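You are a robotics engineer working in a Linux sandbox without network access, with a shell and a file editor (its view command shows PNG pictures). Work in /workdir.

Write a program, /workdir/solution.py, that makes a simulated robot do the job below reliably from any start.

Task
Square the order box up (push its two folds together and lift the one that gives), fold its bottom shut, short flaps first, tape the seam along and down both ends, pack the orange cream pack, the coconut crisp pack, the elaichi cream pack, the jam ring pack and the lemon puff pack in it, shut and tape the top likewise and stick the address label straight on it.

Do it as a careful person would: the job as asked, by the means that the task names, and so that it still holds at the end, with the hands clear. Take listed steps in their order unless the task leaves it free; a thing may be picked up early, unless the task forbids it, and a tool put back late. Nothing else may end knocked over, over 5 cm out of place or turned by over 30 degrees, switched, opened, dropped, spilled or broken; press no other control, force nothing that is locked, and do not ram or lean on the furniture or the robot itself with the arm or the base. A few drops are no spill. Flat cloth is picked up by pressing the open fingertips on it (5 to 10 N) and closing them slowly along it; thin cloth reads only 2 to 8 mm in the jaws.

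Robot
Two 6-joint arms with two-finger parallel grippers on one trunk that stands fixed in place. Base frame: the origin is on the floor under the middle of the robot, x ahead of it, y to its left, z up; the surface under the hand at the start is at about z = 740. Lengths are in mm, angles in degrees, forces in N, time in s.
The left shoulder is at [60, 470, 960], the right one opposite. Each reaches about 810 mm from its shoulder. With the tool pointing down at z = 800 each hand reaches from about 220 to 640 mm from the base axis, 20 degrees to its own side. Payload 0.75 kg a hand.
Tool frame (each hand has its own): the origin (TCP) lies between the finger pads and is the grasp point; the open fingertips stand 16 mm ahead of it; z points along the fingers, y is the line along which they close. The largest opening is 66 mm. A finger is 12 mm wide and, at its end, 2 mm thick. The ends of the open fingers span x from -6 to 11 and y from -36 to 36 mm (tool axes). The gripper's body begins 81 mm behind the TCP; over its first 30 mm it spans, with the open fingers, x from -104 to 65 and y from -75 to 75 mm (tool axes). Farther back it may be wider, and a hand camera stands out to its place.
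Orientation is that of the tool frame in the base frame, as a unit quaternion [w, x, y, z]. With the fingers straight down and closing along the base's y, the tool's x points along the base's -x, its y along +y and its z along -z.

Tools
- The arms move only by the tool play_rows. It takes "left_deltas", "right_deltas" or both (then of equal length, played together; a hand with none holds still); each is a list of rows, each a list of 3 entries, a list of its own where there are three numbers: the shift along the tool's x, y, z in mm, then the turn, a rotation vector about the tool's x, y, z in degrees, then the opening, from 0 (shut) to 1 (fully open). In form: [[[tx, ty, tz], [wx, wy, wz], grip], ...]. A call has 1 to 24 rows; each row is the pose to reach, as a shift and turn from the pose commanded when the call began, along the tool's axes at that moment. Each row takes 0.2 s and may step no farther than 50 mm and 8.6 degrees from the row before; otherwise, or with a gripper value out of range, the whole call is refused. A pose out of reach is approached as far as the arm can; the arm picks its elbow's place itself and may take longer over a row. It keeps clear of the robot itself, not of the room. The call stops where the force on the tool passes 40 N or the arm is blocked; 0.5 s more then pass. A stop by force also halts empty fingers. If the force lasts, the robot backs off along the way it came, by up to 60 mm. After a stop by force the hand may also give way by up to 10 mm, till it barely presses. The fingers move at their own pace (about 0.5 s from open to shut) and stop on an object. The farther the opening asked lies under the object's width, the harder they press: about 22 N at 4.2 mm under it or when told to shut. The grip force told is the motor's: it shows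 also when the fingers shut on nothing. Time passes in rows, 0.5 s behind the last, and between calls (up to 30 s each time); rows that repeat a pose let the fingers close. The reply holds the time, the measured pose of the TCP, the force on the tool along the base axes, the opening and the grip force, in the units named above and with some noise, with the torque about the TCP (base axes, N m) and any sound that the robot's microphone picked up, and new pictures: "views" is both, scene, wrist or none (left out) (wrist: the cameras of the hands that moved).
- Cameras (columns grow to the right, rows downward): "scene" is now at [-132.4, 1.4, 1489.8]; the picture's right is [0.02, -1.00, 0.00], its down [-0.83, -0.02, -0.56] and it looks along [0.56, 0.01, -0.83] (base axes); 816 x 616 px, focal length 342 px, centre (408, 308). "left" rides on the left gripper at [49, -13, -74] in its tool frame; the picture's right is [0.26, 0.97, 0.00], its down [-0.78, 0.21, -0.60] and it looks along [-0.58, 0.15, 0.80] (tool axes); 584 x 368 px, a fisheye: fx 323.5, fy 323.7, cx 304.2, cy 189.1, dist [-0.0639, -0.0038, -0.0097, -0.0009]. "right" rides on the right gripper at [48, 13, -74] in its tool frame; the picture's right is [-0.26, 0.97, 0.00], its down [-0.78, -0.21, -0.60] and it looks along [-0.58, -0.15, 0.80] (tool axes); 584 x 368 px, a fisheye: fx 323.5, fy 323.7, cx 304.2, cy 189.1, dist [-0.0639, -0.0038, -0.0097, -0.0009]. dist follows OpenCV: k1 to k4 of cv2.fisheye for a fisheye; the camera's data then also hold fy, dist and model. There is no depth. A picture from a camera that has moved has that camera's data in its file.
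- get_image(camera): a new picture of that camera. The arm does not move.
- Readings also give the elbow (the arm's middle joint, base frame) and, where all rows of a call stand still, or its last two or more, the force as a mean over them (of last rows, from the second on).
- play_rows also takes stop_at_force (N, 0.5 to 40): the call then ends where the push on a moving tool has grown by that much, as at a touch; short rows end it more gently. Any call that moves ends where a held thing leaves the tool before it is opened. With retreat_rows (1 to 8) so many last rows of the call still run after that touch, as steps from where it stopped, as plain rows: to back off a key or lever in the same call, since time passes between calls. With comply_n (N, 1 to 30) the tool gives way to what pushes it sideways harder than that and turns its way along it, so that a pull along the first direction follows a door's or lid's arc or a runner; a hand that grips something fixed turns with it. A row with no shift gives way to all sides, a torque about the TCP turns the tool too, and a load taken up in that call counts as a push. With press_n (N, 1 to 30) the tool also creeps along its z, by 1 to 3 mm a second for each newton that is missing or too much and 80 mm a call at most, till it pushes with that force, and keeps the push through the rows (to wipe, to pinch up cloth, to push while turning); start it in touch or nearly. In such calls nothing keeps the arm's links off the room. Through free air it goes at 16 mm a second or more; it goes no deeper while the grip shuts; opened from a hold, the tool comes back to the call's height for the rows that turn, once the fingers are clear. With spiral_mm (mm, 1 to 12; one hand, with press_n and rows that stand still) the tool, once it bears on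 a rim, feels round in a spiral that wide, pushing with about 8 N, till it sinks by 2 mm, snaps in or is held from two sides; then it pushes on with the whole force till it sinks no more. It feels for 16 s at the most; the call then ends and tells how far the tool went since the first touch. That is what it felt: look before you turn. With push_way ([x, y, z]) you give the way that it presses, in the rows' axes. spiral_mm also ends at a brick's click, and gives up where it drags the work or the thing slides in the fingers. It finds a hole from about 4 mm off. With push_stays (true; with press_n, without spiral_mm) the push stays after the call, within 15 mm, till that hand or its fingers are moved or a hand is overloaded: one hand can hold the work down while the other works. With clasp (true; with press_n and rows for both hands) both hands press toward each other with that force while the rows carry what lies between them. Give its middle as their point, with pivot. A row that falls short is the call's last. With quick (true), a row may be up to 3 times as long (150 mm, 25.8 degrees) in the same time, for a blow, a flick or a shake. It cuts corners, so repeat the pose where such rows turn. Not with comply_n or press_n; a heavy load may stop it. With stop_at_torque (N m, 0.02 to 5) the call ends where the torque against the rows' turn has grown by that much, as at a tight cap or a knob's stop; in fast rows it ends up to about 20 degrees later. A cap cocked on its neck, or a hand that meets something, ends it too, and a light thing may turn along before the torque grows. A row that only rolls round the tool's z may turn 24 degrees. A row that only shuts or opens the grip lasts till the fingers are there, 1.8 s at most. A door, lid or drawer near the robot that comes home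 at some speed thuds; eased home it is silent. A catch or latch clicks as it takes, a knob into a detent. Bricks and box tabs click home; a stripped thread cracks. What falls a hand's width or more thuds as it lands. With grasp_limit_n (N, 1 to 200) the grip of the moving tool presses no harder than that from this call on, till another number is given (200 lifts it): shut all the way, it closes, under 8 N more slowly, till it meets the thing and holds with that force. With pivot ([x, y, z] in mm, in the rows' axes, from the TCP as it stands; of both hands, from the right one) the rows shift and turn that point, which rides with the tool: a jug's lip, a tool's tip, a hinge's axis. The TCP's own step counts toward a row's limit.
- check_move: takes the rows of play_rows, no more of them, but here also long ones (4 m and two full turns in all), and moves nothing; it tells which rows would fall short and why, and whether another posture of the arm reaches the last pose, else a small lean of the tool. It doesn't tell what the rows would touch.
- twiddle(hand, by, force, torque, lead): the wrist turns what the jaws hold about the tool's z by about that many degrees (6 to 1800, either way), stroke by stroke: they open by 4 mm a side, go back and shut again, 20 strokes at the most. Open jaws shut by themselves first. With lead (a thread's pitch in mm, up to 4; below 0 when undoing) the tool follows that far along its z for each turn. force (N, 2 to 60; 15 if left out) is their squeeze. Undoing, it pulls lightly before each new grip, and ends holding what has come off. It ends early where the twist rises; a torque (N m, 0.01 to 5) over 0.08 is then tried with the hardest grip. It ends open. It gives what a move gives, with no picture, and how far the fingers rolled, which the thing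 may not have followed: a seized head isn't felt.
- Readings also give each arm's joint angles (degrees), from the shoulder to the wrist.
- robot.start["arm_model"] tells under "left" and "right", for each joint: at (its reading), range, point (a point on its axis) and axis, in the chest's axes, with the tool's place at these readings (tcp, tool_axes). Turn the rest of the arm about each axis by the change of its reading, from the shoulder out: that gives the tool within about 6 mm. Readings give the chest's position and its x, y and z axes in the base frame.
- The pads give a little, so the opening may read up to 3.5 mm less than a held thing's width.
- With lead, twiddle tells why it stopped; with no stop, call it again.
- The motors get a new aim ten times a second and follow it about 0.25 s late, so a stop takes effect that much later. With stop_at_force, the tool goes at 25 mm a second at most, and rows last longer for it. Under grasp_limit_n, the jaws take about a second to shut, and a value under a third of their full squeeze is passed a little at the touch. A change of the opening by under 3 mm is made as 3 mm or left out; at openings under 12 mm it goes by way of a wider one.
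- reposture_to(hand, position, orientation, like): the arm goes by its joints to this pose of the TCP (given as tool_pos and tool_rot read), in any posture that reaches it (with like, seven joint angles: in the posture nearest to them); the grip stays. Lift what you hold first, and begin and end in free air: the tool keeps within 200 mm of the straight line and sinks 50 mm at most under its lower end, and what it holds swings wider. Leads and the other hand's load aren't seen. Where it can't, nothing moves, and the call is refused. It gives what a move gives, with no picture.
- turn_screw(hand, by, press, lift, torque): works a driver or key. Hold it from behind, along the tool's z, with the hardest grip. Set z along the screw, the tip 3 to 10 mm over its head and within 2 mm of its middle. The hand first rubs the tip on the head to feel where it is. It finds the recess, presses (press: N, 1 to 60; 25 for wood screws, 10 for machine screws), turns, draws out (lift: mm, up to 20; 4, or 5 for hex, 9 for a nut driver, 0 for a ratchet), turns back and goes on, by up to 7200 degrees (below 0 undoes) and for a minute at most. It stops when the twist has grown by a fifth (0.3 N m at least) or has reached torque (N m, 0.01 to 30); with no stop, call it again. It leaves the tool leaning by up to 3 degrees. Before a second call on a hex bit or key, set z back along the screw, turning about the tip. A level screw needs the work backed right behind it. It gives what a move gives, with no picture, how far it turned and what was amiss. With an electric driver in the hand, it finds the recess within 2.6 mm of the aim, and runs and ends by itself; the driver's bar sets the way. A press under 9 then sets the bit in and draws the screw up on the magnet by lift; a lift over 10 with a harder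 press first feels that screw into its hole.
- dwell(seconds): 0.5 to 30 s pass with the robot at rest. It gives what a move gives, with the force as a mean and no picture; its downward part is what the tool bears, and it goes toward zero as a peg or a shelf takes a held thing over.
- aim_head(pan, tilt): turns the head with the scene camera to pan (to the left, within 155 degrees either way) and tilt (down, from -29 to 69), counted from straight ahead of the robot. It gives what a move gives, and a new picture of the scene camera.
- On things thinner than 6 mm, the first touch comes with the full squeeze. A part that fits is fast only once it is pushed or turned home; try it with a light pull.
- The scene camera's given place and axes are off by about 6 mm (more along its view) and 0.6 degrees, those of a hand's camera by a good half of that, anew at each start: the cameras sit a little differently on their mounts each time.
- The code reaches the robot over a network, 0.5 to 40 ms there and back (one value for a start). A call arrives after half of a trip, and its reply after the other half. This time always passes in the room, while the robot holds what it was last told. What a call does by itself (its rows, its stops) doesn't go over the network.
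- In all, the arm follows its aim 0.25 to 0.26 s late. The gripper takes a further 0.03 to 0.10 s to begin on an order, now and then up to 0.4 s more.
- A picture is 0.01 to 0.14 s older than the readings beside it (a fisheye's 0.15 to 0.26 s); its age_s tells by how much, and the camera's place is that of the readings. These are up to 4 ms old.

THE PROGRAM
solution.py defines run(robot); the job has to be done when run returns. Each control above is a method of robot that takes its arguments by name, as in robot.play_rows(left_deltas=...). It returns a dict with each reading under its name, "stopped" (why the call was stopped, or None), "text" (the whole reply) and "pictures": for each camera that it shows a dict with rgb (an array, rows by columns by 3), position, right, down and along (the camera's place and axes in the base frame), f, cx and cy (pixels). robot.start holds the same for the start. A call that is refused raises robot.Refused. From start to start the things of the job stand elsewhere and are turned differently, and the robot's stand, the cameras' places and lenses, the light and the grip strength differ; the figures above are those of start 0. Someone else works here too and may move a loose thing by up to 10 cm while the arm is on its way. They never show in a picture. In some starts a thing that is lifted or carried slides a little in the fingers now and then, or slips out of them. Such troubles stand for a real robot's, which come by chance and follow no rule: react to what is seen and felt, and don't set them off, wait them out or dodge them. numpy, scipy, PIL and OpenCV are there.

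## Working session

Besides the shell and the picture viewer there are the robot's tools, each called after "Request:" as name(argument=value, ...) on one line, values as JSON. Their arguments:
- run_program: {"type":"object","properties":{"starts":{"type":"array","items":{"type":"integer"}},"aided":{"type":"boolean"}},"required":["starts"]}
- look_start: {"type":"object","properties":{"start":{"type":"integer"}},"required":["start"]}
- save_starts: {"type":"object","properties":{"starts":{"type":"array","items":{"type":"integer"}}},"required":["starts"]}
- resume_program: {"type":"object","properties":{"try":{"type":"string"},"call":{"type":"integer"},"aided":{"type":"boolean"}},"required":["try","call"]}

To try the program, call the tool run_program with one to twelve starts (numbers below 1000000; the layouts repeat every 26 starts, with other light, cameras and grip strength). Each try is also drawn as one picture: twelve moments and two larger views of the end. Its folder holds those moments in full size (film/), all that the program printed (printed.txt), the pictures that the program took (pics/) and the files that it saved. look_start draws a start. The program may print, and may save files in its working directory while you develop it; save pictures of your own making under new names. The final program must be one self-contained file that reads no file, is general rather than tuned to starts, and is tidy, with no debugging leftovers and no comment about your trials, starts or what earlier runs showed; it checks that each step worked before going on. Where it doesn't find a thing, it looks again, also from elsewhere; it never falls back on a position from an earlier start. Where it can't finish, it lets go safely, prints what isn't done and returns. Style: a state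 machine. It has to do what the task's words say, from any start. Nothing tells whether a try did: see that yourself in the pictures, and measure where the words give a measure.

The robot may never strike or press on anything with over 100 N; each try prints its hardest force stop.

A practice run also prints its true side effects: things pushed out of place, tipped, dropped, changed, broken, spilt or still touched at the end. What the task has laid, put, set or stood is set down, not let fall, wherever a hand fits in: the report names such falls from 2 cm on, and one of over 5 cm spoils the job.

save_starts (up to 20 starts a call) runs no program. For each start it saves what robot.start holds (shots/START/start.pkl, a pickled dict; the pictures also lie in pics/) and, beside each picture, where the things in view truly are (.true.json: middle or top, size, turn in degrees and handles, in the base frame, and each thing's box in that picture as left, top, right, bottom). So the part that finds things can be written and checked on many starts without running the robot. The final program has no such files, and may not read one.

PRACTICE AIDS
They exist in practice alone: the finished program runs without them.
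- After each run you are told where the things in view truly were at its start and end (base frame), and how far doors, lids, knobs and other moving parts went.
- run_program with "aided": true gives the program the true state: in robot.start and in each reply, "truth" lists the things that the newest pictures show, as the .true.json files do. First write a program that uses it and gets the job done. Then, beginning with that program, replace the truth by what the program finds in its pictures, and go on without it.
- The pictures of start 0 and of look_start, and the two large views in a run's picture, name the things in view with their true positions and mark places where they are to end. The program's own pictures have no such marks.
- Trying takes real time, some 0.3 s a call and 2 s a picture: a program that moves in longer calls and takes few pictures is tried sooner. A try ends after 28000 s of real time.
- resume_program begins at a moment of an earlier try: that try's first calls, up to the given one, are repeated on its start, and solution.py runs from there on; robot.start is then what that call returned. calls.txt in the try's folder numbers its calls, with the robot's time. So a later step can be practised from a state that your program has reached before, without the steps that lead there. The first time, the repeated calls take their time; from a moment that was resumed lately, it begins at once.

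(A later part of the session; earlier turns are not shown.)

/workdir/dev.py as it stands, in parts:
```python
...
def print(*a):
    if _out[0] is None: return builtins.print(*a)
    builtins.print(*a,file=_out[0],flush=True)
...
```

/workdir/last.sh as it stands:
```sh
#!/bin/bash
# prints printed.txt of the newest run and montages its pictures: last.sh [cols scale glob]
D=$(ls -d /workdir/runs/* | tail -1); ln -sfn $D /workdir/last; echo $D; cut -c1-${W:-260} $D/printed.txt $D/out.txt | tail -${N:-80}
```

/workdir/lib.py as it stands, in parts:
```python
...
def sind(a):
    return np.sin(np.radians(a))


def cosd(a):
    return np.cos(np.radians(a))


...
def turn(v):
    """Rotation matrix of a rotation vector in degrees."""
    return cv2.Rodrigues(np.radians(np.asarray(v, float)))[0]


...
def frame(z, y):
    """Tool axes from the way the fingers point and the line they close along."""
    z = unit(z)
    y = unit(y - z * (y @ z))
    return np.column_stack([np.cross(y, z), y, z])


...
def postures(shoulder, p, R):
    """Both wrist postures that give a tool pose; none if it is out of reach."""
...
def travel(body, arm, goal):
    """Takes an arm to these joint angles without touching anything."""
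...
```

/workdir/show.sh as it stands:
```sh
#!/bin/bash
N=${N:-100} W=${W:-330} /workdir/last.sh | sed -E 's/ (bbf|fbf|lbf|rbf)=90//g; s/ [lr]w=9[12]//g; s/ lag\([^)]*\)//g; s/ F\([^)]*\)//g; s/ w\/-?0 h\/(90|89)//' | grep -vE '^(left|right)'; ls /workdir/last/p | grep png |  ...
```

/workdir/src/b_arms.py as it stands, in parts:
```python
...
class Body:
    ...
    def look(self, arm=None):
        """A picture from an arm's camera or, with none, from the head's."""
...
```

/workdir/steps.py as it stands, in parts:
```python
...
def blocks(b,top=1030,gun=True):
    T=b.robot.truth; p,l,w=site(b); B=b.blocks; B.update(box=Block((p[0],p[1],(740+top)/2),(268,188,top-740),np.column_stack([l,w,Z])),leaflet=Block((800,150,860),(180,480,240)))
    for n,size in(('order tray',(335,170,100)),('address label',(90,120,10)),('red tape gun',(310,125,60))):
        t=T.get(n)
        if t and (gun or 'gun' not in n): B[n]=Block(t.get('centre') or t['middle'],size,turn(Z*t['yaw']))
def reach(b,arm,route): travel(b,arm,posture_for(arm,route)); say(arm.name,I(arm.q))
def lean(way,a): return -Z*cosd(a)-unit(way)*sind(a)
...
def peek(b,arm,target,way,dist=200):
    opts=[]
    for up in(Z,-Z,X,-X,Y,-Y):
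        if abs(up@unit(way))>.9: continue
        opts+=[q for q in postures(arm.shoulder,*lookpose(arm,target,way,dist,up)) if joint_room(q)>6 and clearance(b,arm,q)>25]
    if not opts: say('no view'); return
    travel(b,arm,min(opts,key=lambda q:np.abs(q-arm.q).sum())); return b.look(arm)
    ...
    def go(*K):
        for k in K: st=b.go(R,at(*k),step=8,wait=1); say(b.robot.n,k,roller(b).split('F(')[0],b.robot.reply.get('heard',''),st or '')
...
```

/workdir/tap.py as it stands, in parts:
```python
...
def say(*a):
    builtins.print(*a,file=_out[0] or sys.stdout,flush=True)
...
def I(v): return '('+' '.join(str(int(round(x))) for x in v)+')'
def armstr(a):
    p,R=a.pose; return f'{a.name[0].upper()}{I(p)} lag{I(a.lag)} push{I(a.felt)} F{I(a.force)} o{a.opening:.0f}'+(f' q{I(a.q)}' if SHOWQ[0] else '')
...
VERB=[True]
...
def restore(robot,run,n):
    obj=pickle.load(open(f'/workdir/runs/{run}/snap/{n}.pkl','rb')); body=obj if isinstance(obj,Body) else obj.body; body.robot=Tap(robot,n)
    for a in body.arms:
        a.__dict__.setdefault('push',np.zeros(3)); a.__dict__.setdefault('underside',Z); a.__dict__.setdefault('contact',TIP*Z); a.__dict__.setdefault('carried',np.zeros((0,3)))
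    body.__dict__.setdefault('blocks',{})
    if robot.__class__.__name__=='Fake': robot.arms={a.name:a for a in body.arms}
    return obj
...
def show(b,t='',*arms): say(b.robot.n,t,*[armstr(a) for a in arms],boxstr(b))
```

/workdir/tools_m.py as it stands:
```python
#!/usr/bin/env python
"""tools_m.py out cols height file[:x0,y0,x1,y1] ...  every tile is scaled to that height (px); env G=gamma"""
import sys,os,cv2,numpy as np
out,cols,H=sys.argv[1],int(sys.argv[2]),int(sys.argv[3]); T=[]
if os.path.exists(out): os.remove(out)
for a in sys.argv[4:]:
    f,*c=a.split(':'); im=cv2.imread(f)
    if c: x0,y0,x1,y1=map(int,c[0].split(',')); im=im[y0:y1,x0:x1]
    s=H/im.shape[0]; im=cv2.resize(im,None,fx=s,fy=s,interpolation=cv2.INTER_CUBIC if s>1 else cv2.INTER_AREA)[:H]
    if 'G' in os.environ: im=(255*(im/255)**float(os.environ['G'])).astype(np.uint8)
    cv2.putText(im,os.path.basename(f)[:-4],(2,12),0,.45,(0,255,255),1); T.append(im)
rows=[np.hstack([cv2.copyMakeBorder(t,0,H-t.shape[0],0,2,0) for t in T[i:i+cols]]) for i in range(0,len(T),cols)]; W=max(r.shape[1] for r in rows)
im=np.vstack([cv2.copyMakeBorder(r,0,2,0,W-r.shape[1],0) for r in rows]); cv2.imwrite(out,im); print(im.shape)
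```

View /workdir/tmp/m.png

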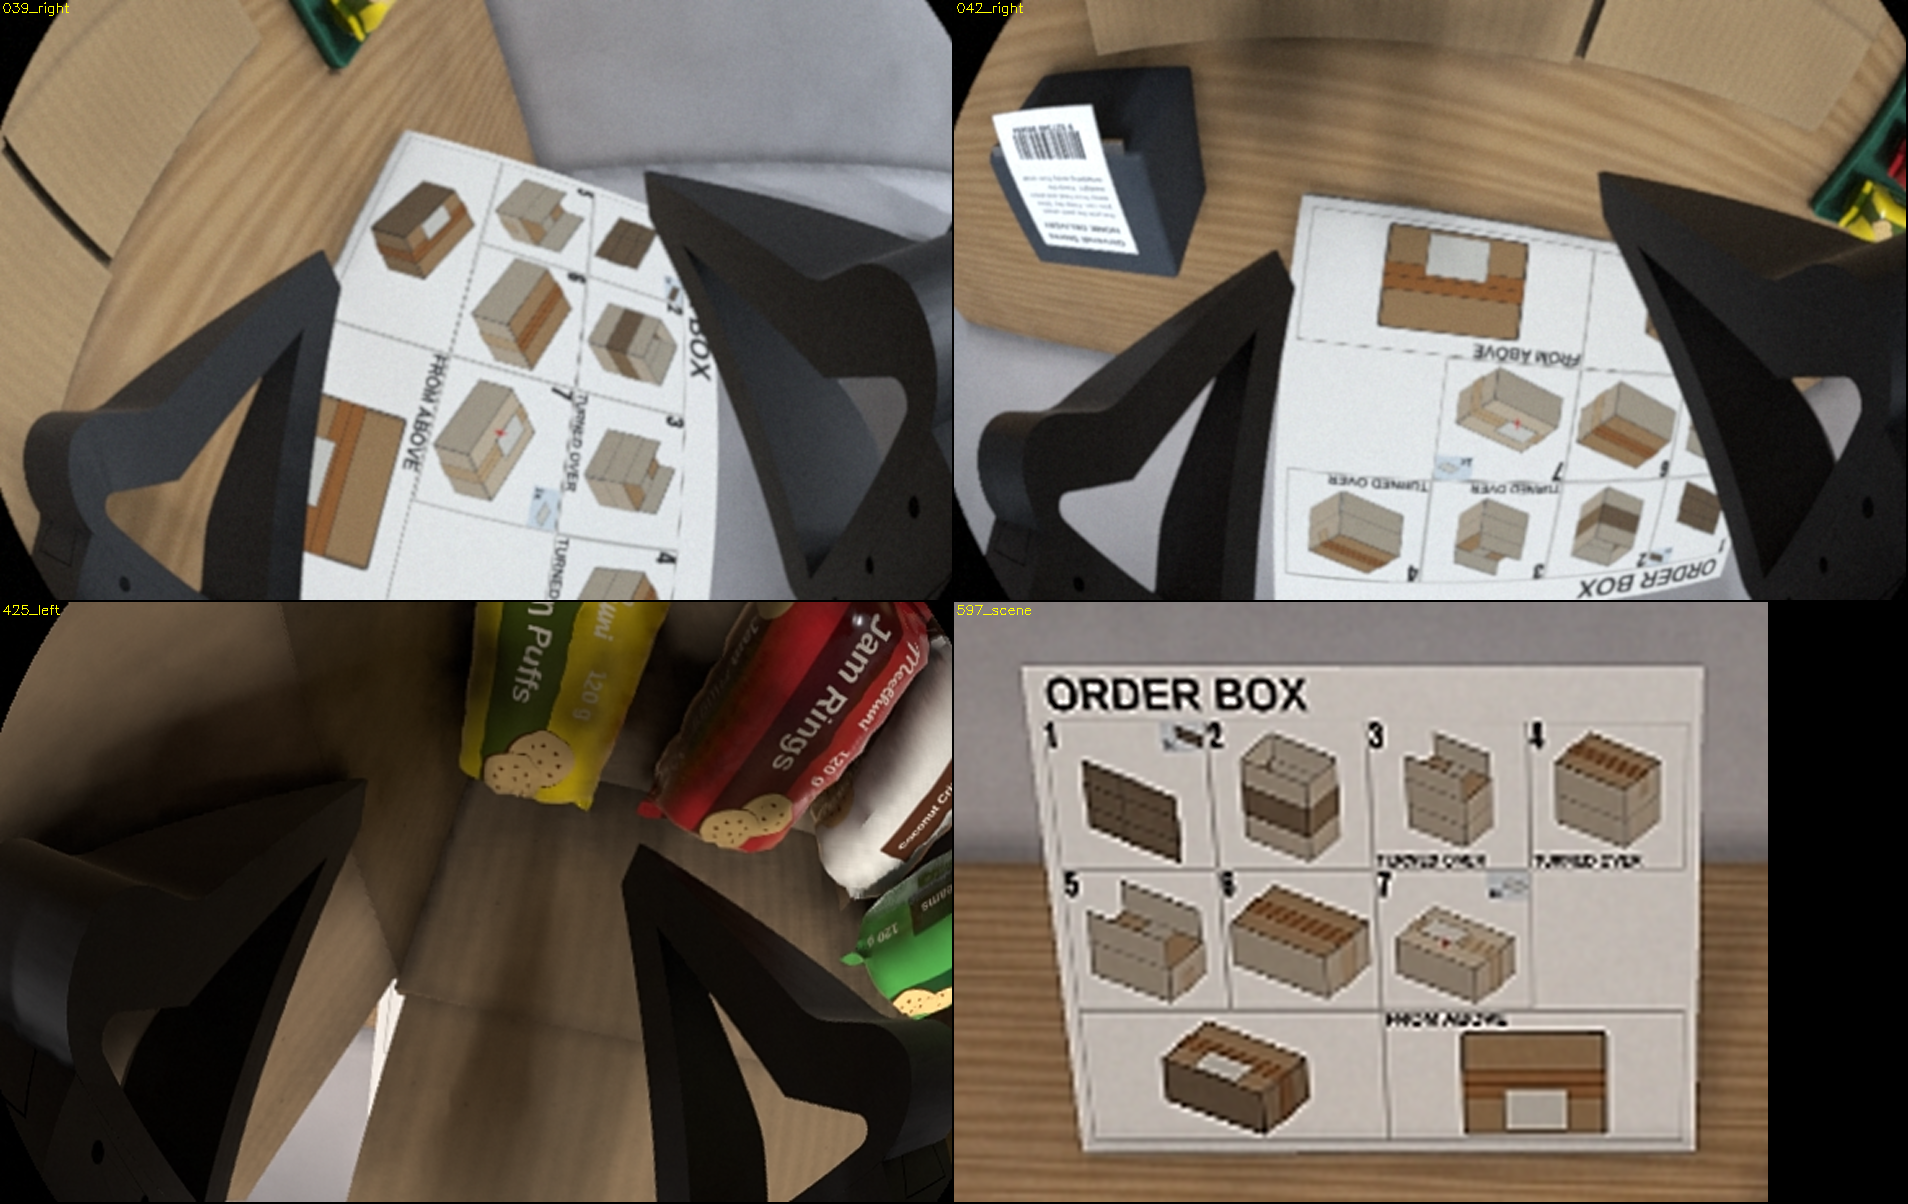

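```bash
cd /workdir; cat > solution.py <<'E'
import sys; sys.path.insert(0,'/workdir')
from steps import *
import steps
@guard
def run(robot):
    b=restore(robot,'065_start1',599); L,R=b.arms; VERB[0]=False; fake=robot.__class__.__name__=='Fake'
    l=turn(Z*138)[:,0]; w=np.cross(Z,l); p=vec(353,-51,795); top=p+Z*55
    R.contact=TIP*Z
    def at(e,h,t=30,g=None,f=None): T=frame(l*cosd(t)-Z*sind(t),Z); return top+l*e-w*48+Z*h-T@R.contact,T,g,f
    def tel(s):
        t=b.robot.now.get('address label')
        if t: d=np.array(t['centre'])-top; say(b.robot.n,s,'label',I([d@l,d@w,d[2]]),t['yaw'],t['tilt'],t['foot_top_z'],armstr(R),b.robot.reply.get('heard',''),{k:v for k,v in t.items() if k not in('name','box','centre','size','yaw','tilt','foot_top_z')} or '')
    reach(b,R,[at(-30,120),at(-30,70),at(-44,5),at(-80,5)])
    peek(b,L,top-w*48,-w*-.2-l*1+Z*-.9,300) if 0 else None
    b.look(); tel('over'); show(b)
    b.go(R,at(-28,80),step=10); b.look(R); tel(80)
    for h in(65,55,45,30,15,6):
        b.go(R,at(57-np.sqrt(102**2-h*h),h),step=5,wait=1); b.look(R); tel(h)
    b.look()
    TL=frame(lean(l,15),w); L.contact=vec(2,0,17)
    def lat(e,ew,h,f=0): return top+l*e-w*(48+ew)+Z*h-TL@L.contact,TL,.3,-Z*f
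    blocks(b,860,False) if 0 else None
    b.go(L,(*L.goal,.3)); reach(b,L,[lat(35,0,60),lat(35,0,0),lat(-50,0,0)]); b.look(L)
    b.go(L,lat(35,0,0),lat(35,0,0,6),step=8); tel('pressed'); show(b,'',L)
    b.go(L,lat(0,0,0,6),step=8); tel('rubbed'); b.look(L)
    b.go(R,at(-45,8,30,.2),wait=3); tel('open'); b.look(R)
    b.go(R,at(-55,8),step=4); tel('out10'); b.look(R)
    b.go(R,at(-75,8),step=4); tel('out30'); b.look(R)
    b.go(R,at(-130,60)); tel('away'); b.look(L); travel(b,R,REST['right'])
    b.go(L,lat(-52,0,0,6),step=8); tel('rubbed'); b.go(L,lat(-52,0,0),lat(-52,0,60),step=8); b.look(L); tel('up')
    b.go(L,lat(20,0,140)); b.look(L); travel(b,L,REST['left']); b.look(); tel('end'); show(b)
E
python dry.py 065_start1 599; cat tmp/dry/out.txt | grep -E '^(left|right)'
```

```text
DRY FAILED Trouble('the right arm has no posture for [418. -45. 978.]') [67, 13, 14]
```

```bash
cd /workdir; python - <<'E'
from steps import *
l=turn(Z*138)[:,0]; w=np.cross(Z,l); top=vec(353,-51,850); S=vec(60,-470,960)
for e,h in((-30,120),(-30,70),(-44,5),(-80,5),(-130,60)):
    T=frame(l*cosd(30)-Z*sind(30),Z); print([I(q) for q in postures(S,top+l*e-w*48+Z*h-T@(Z*16),T)])
E
```

```text
['(32 54 39 59 102 -10)', '(32 54 39 -121 -102 170)']
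['(32 56 45 57 98 -17)', '(32 56 45 -123 -98 163)']
['(31 62 45 56 96 -23)', '(31 62 45 -124 -96 157)']
['(28 66 36 56 101 -21)', '(28 66 36 -124 -101 159)']
[]
```

```bash
cd /workdir; sed -i 's/at(-44,5),at(-80,5)\])/at(-44,5)])/; s/at(-130,60)/at(-85,60)/; s/at(-75,8)/at(-72,8)/' solution.py; python dry.py 065_start1 599; cat tmp/dry/out.txt | grep -E '^(left|right)'
```

```text
dry ok, 76 s,  {'hands': (39, [67, 26], ['(381 -11 865)', '(434 -53 884)']), 'table': (102, [67, 25], ''), 'stand': (91, [67, 24], ''), 'pitch': (53, [67, 24], ''), 'room': (5, [67, 28], '')}
right (33 54 38 59 102 -10)
left (-59 31 73 5 62 162)
```

Request:
resume_program(try="065_start1", call=599, aided=true)

```text
start 1: the program ran to its end; ended at 1023 s after 67 calls; force stops 0; side effects: none; picture: runs/067_start1/film.png
truly, at the start (base frame, mm): order box middle [421.0, 104.0, 742.0], turned -84.0 degrees; orange cream pack middle [313.0, 355.0, 766.0], turned -84.0 degrees; order box inside top [374.0, 99.0, 833.0], turned -84.0 degrees; coconut crisp pack middle [376.0, 367.0, 766.0], turned -87.0 degrees; elaichi cream pack middle [440.0, 367.0, 766.0], turned -83.0 degrees; jam ring pack middle [503.0, 379.0, 766.0], turned -86.0 degrees; lemon puff pack middle [568.0, 379.0, 766.0], turned -84.0 degrees; address label middle [637.0, -190.0, 815.0], turned -90.0 degrees; order box back bottom flap middle [340.0, -85.0, 752.0], turned to 0.0 degrees (shut 90.0, open 0.0); order box back wall middle [438.0, -75.0, 752.0], turned to 178.0 degrees (shut 90.0, open 0.0); order box front bottom flap middle [322.0, 94.0, 742.0], turned to 0.0 degrees (shut 90.0, open 0.0); order box left bottom flap middle [322.0, 135.0, 749.0], turned to 0.0 degrees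 (shut 90.0, open 0.0); order box left wall middle [417.0, 144.0, 749.0], turned to 2.0 degrees (shut 90.0, open 0.0); order tray middle [440.0, 370.0, 746.0], turned -85.0 degrees; order box back top flap middle [537.0, -65.0, 752.0], turned to 0.0 degrees (shut 90.0, open 0.0); order box front top flap middle [519.0, 114.0, 742.0], turned to 0.0 degrees (shut 90.0, open 0.0)
truly, at the end (base frame, mm): order box middle [448.0, -13.0, 795.0], turned -46.0 degrees; address label middle [416.0, -45.0, 851.0], turned 45.0 degrees; order tray middle [440.0, 370.0, 746.0], turned -85.0 degrees
truly, parts that move: order box back bottom flap turns from 90 (shut) to 0 (open) degrees: 0 at the start, 0 to 90 on the way, 90 at the end; order box back wall turns from 90 (shut) to 0 (open) degrees: 178 at the start, 88.4 to 178 on the way, 88.4 at the end; order box front bottom flap turns from 90 (shut) to 0 (open) degrees: 0 at the start, 0 to 0 on the way, 0 at the end; order box left bottom flap turns from 90 (shut) to 0 (open) degrees: 0 at the start, 0 to 0 on the way, 0 at the end; order box left wall turns from 90 (shut) to 0 (open) degrees: 2 at the start, 2 to 91.6 on the way, 91.6 at the end; order box back top flap turns from 90 (shut) to 0 (open) degrees: 0 at the start, 0 to 89.9 on the way, 89.5 at the end; order box front top flap turns from 90 (shut) to 0 (open) degrees: 0 at the start, 0 to 90.2 on the way, 90.1 at the end; order box right top flap turns from 90 (shut) to 0 (open) degrees: 90 at the start, 89.9 to 90 on the way, 89.9 at the end
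```

```bash
cd /workdir; ./show.sh; cd last/p; ../../../tools_m.py /workdir/tmp/m.png 5 240 $(ls *_right.png *_left.png | sort) $(ls *_scene.png | tail -1):330,250,520,400
```

```text
/workdir/runs/067_start1
605 over label (4 -45 91) 48.0 42 [904.0, 977.0] R(417 -44 979) push(0 0 0) o0  
605  box(353 -51 794) l138/-0 e3 btf=90 ftf=90 ltf=90 rtf=90
608 80 label (3 -45 49) 48.0 43 [862.0, 936.0] R(417 -44 937) push(0 0 1) o0  
611 65 label (10 -44 35) 48.0 40 [850.0, 919.0] R(412 -40 921) push(0 0 2) o0  
614 55 label (8 -46 30) 48.0 34 [850.0, 911.0] R(418 -44 913) push(0 0 1) o0  
617 45 label (5 -45 25) 49.0 27 [850.0, 901.0] R(421 -47 903) push(-1 -1 1) o0  
620 30 label (1 -46 18) 49.0 18 [850.0, 887.0] R(427 -51 889) push(-1 -2 1) o0  
623 15 label (0 -46 11) 49.0 1 [850.0, 872.0] R(429 -53 874) push(-1 -1 1) o0  
626 6 label (0 -46 9) 49.0 1 [850.0, 869.0] R(429 -53 871) push(1 1 -3) o0  
635 pressed label (0 -46 9) 49.0 1 [850.0, 868.0] R(429 -53 870) push(1 0 -3) o0  
635  L(354 14 864) push(1 -1 -6) o20 box(353 -51 794) l138/0 e3 btf=90 ftf=90 ltf=90 rtf=90
636 rubbed label (-4 -47 9) 48.0 0 [850.0, 868.0] R(432 -55 870) push(0 1 -3) o0  
639 open label (-6 -47 4) 48.0 0 [850.0, 858.0] R(432 -56 866) push(-1 -1 1) o13  
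642 out10 label (-6 -47 3) 48.0 0 [850.0, 856.0] R(435 -61 866) push(2 1 0) o13  
645 out30 label (-7 -46 1) 48.0 0 [850.0, 852.0] R(446 -70 866) push(1 0 1) o13  
648 away label (-7 -46 1) 48.0 0 [850.0, 852.0] R(458 -81 919) push(1 1 -1) o13  
655 rubbed label (-43 -47 1) 45.0 0 [850.0, 852.0] R(257 -519 1098) push(0 0 1) o13  
658 up label (-43 -47 1) 45.0 0 [850.0, 852.0] R(257 -519 1098) push(0 0 1) o13  
666 end label (-43 -47 1) 45.0 0 [850.0, 852.0] R(256 -519 1097) push(0 0 2) o13  
666  box(448 79 795) l0/0 e0 
599_right.png 605_scene.png 608_right.png 611_right.png 614_right.png 617_right.png 620_right.png 623_right.png 626_right.png 628_scene.png 634_left.png 638_left.png 641_right.png 644_right.png 647_right.png 650_left.png 658_left.png 661_left.png 666_scene.png (968, 1915, 3)
```

View /workdir/tmp/m.png

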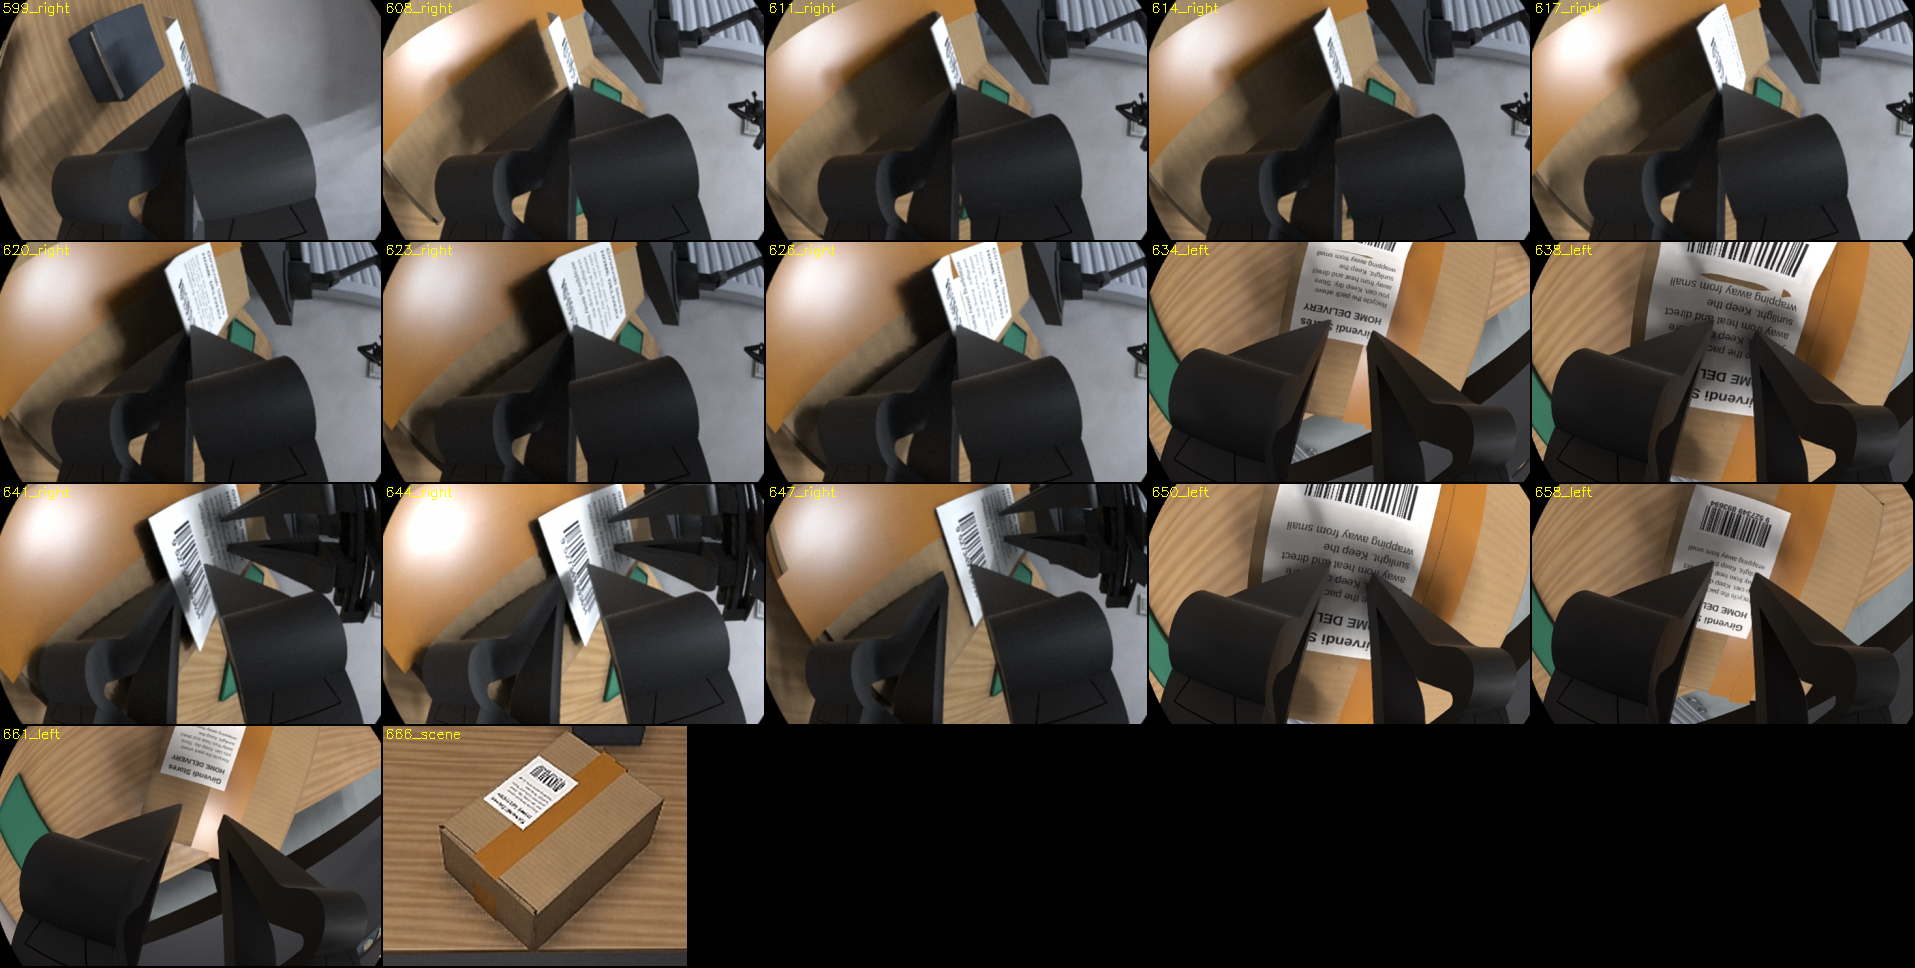

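```bash
cd /workdir
./tools_m.py tmp/m.png 4 290 $(for i in $(seq 0 15); do echo shots/$i/pics/*scene.png:60,100,780,420; done); python - <<'E'
import cv2
a=cv2.imread('/workdir/tmp/m.png'); print(a.shape); cv2.imwrite('/workdir/tmp/m.png',cv2.resize(a,None,fx=.75,fy=.75,interpolation=cv2.INTER_AREA))
E
```

```text
[ WARN:0@0.010] global loadsave.cpp:275 findDecoder imread_('shots/0/pics/*scene.png'): can't open/read file: check file path/integrity
Traceback (most recent call last):
  File "/workdir/./tools_m.py", line 8, in <module>
    if c: x0,y0,x1,y1=map(int,c[0].split(',')); im=im[y0:y1,x0:x1]
                                                   ~~^^^^^^^^^^^^^
TypeError: 'NoneType' object is not subscriptable
[ WARN:0@0.007] global loadsave.cpp:275 findDecoder imread_('/workdir/tmp/m.png'): can't open/read file: check file path/integrity
Traceback (most recent call last):
  File "<stdin>", line 2, in <module>
AttributeError: 'NoneType' object has no attribute 'shape'
```

View /workdir/tmp/m.png

```text
The path /workdir/tmp/m.png does not exist. Please provide a valid path.
```

```bash
cd /workdir; ls runs/0[1-6]*/p/*scene.pkl | sed 's/runs\///; s/_start/s/; s/\/p\//:/; s/_scene.pkl//' | tr '\n' ' '
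```

```text
010s0:000 010s0:002 010s1:000 010s1:002 010s10:000 010s10:002 010s11:000 010s11:002 010s12:000 010s12:002 010s2:000 010s2:002 010s3:000 010s3:002 010s4:000 010s4:002 010s6:000 010s6:002 010s7:000 010s7:002 010s8:000 010s8:002 010s9:000 010s9:002 011s1:000 011s1:001 011s1:006 011s1:008 011s1:009 011s1:010 011s1:017 012s1:000 012s1:001 012s1:007 012s1:008 012s1:009 012s1:010 012s1:011 012s1:018 013s1:000 013s1:001 013s1:004 014s1:004 014s1:047 014s2:004 014s2:047 014s27:004 014s27:047 014s5:004 014s5:047 015s1:005 015s1:057 016s1:075 016s1:078 016s1:081 016s1:085 016s1:088 019s1:068 020s1:072 021s1:085 023s1:065 023s1:080 023s1:086 024s1:076 025s1:085 025s1:096 025s1:108 027s1:086 028s1:090 030s1:093 030s1:104 030s1:115 031s1:107 031s1:121 031s1:126 037s1:123 037s1:134 038s1:121 038s1:132 040s1:150 040s1:156 042s1:159 042s1:165 043s1:160 043s1:166 044s1:168 046s1:178 046s1:189 047s1:192 047s1:196 048s1:201 048s1:205 049s1:197 049s1:204 050s1:200 050s1:204 051s1:212 051s1:216 051s1:220 051s1:224 051s1:246 051s1:254 052s1:198 053s1:202 053s1:249 054s1:198 054s1:254 054s1:256 055s1:267 055s1:290 055s1:296 056s1:290 057s1:312 057s1:324 058s1:339 058s1:359 058s1:379 058s1:399 058s1:420 058s1:433 060s1:326 060s1:405 060s1:420 060s1:444 060s1:458 060s1:471 060s1:476 060s1:483 061s1:419 061s1:444 061s1:458 061s1:471 061s1:476 061s1:483 061s1:497 062s1:521 062s1:563 063s1:548 064s1:535 064s1:542 064s1:552 065s1:586 065s1:589 065s1:592 065s1:597 066s1:624 067s1:605 067s1:628 067s1:666 
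```

```bash
cd /workdir; ./tools_m.py tmp/m.png 3 280 $(for i in 0 1 2 3 4 6 7 8 9 10 11 12; do echo runs/010_start$i/p/002_scene.png:60,100,780,420; done)
```

```text
(1128, 1896, 3)
```

View /workdir/tmp/m.png

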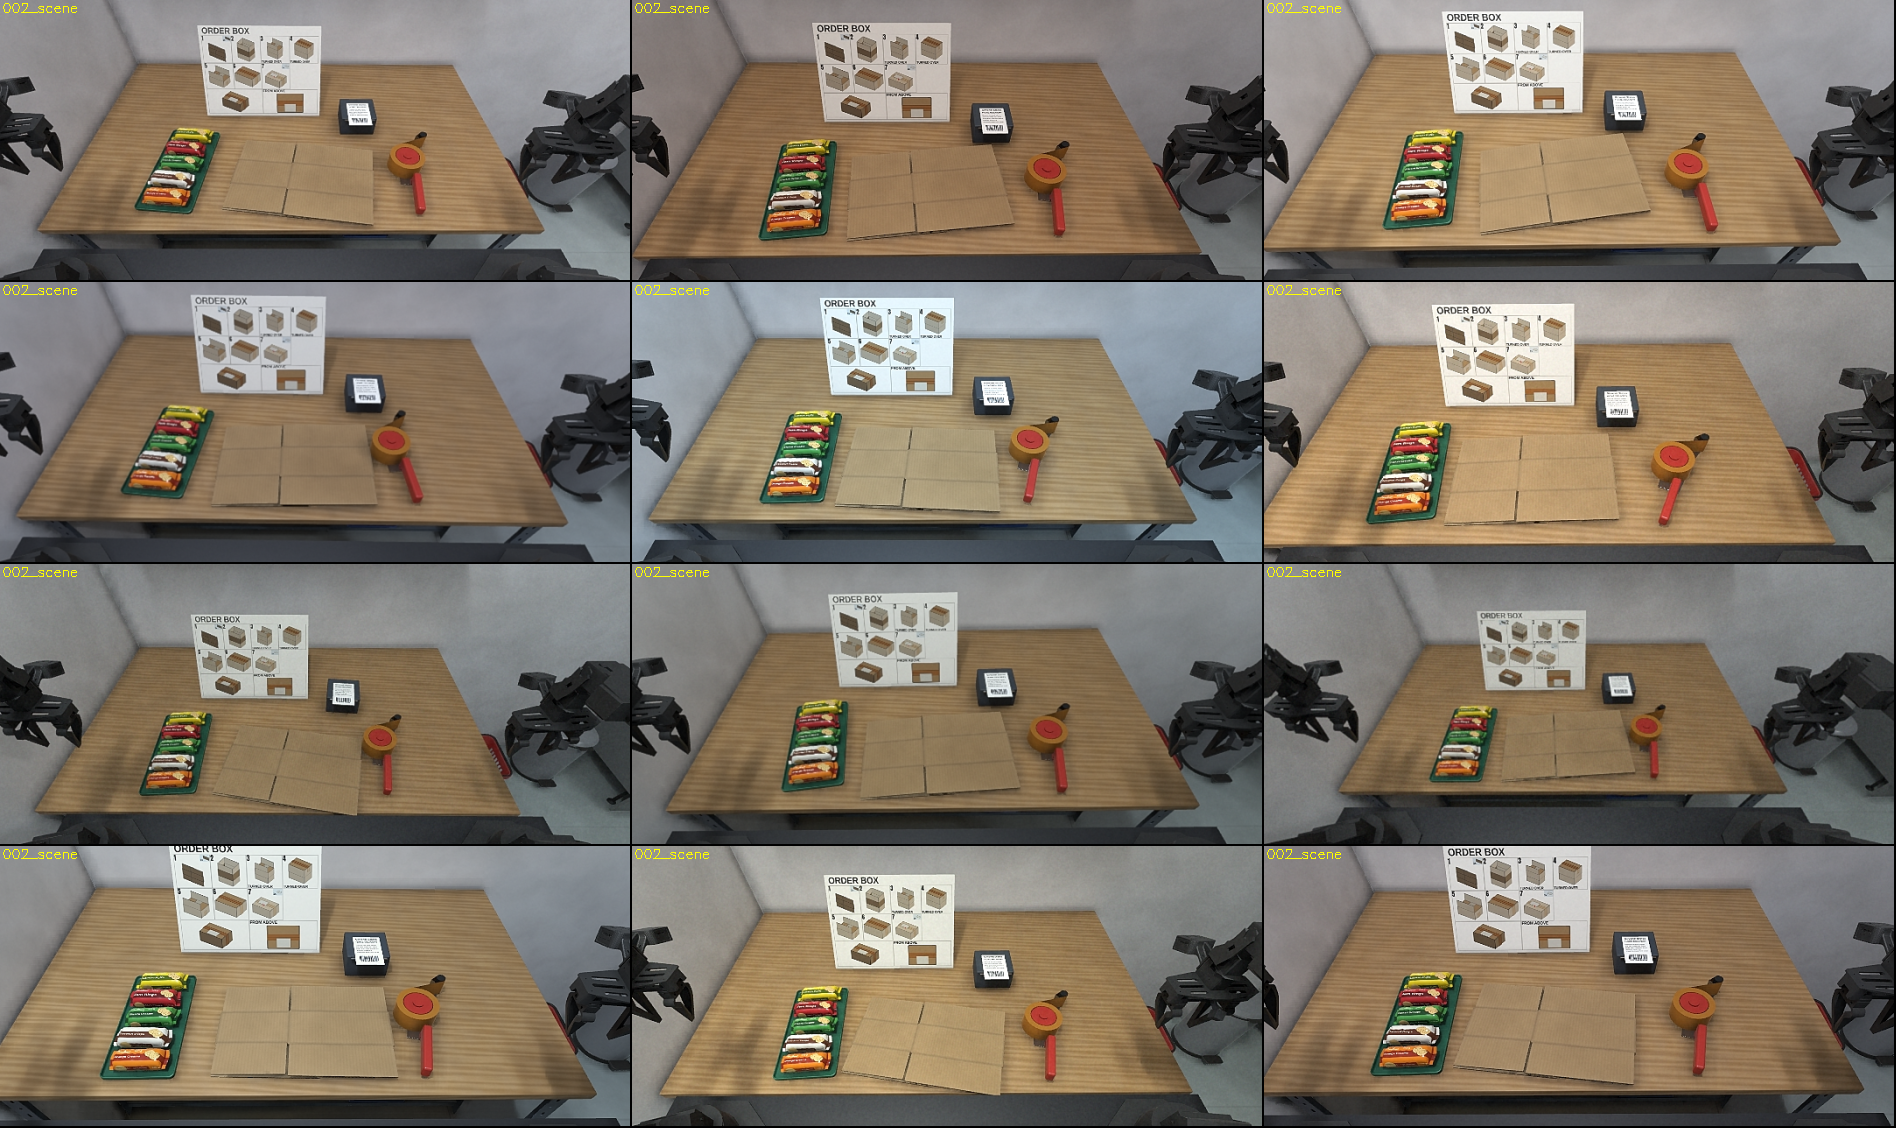

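```bash
cd /workdir; cat > tmp/v1.py <<'E'
import sys; sys.path.insert(0,'/workdir')
from tap import *
F=['010_start3/p/002','010_start9/p/002','030_start1/p/104','038_start1/p/132','043_start1/p/166','054_start1/p/256','057_start1/p/324','060_start1/p/405','061_start1/p/476','062_start1/p/563']
T=[]
for f in F:
    im=cv2.imread(f'/workdir/runs/{f}_scene.png')[190:420,290:550]
    g=np.log(cv2.GaussianBlur(im.astype(np.float32),(0,0),0.8)+3); c=g[...,2]-g[...,0]; m=np.median(c[-60:-40,:20]) if 0 else np.median(c)
    c=cv2.applyColorMap(np.clip(128+(c-m)*500,0,255).astype(np.uint8),cv2.COLORMAP_TURBO)
    T.append(cv2.resize(np.vstack([im,c]),None,fx=1.5,fy=1.5,interpolation=cv2.INTER_CUBIC))
cv2.imwrite('/workdir/tmp/m.png',np.vstack([np.hstack(T[:5]),np.hstack(T[5:])]))
E
python tmp/v1.py
```

```text
(no output)
```

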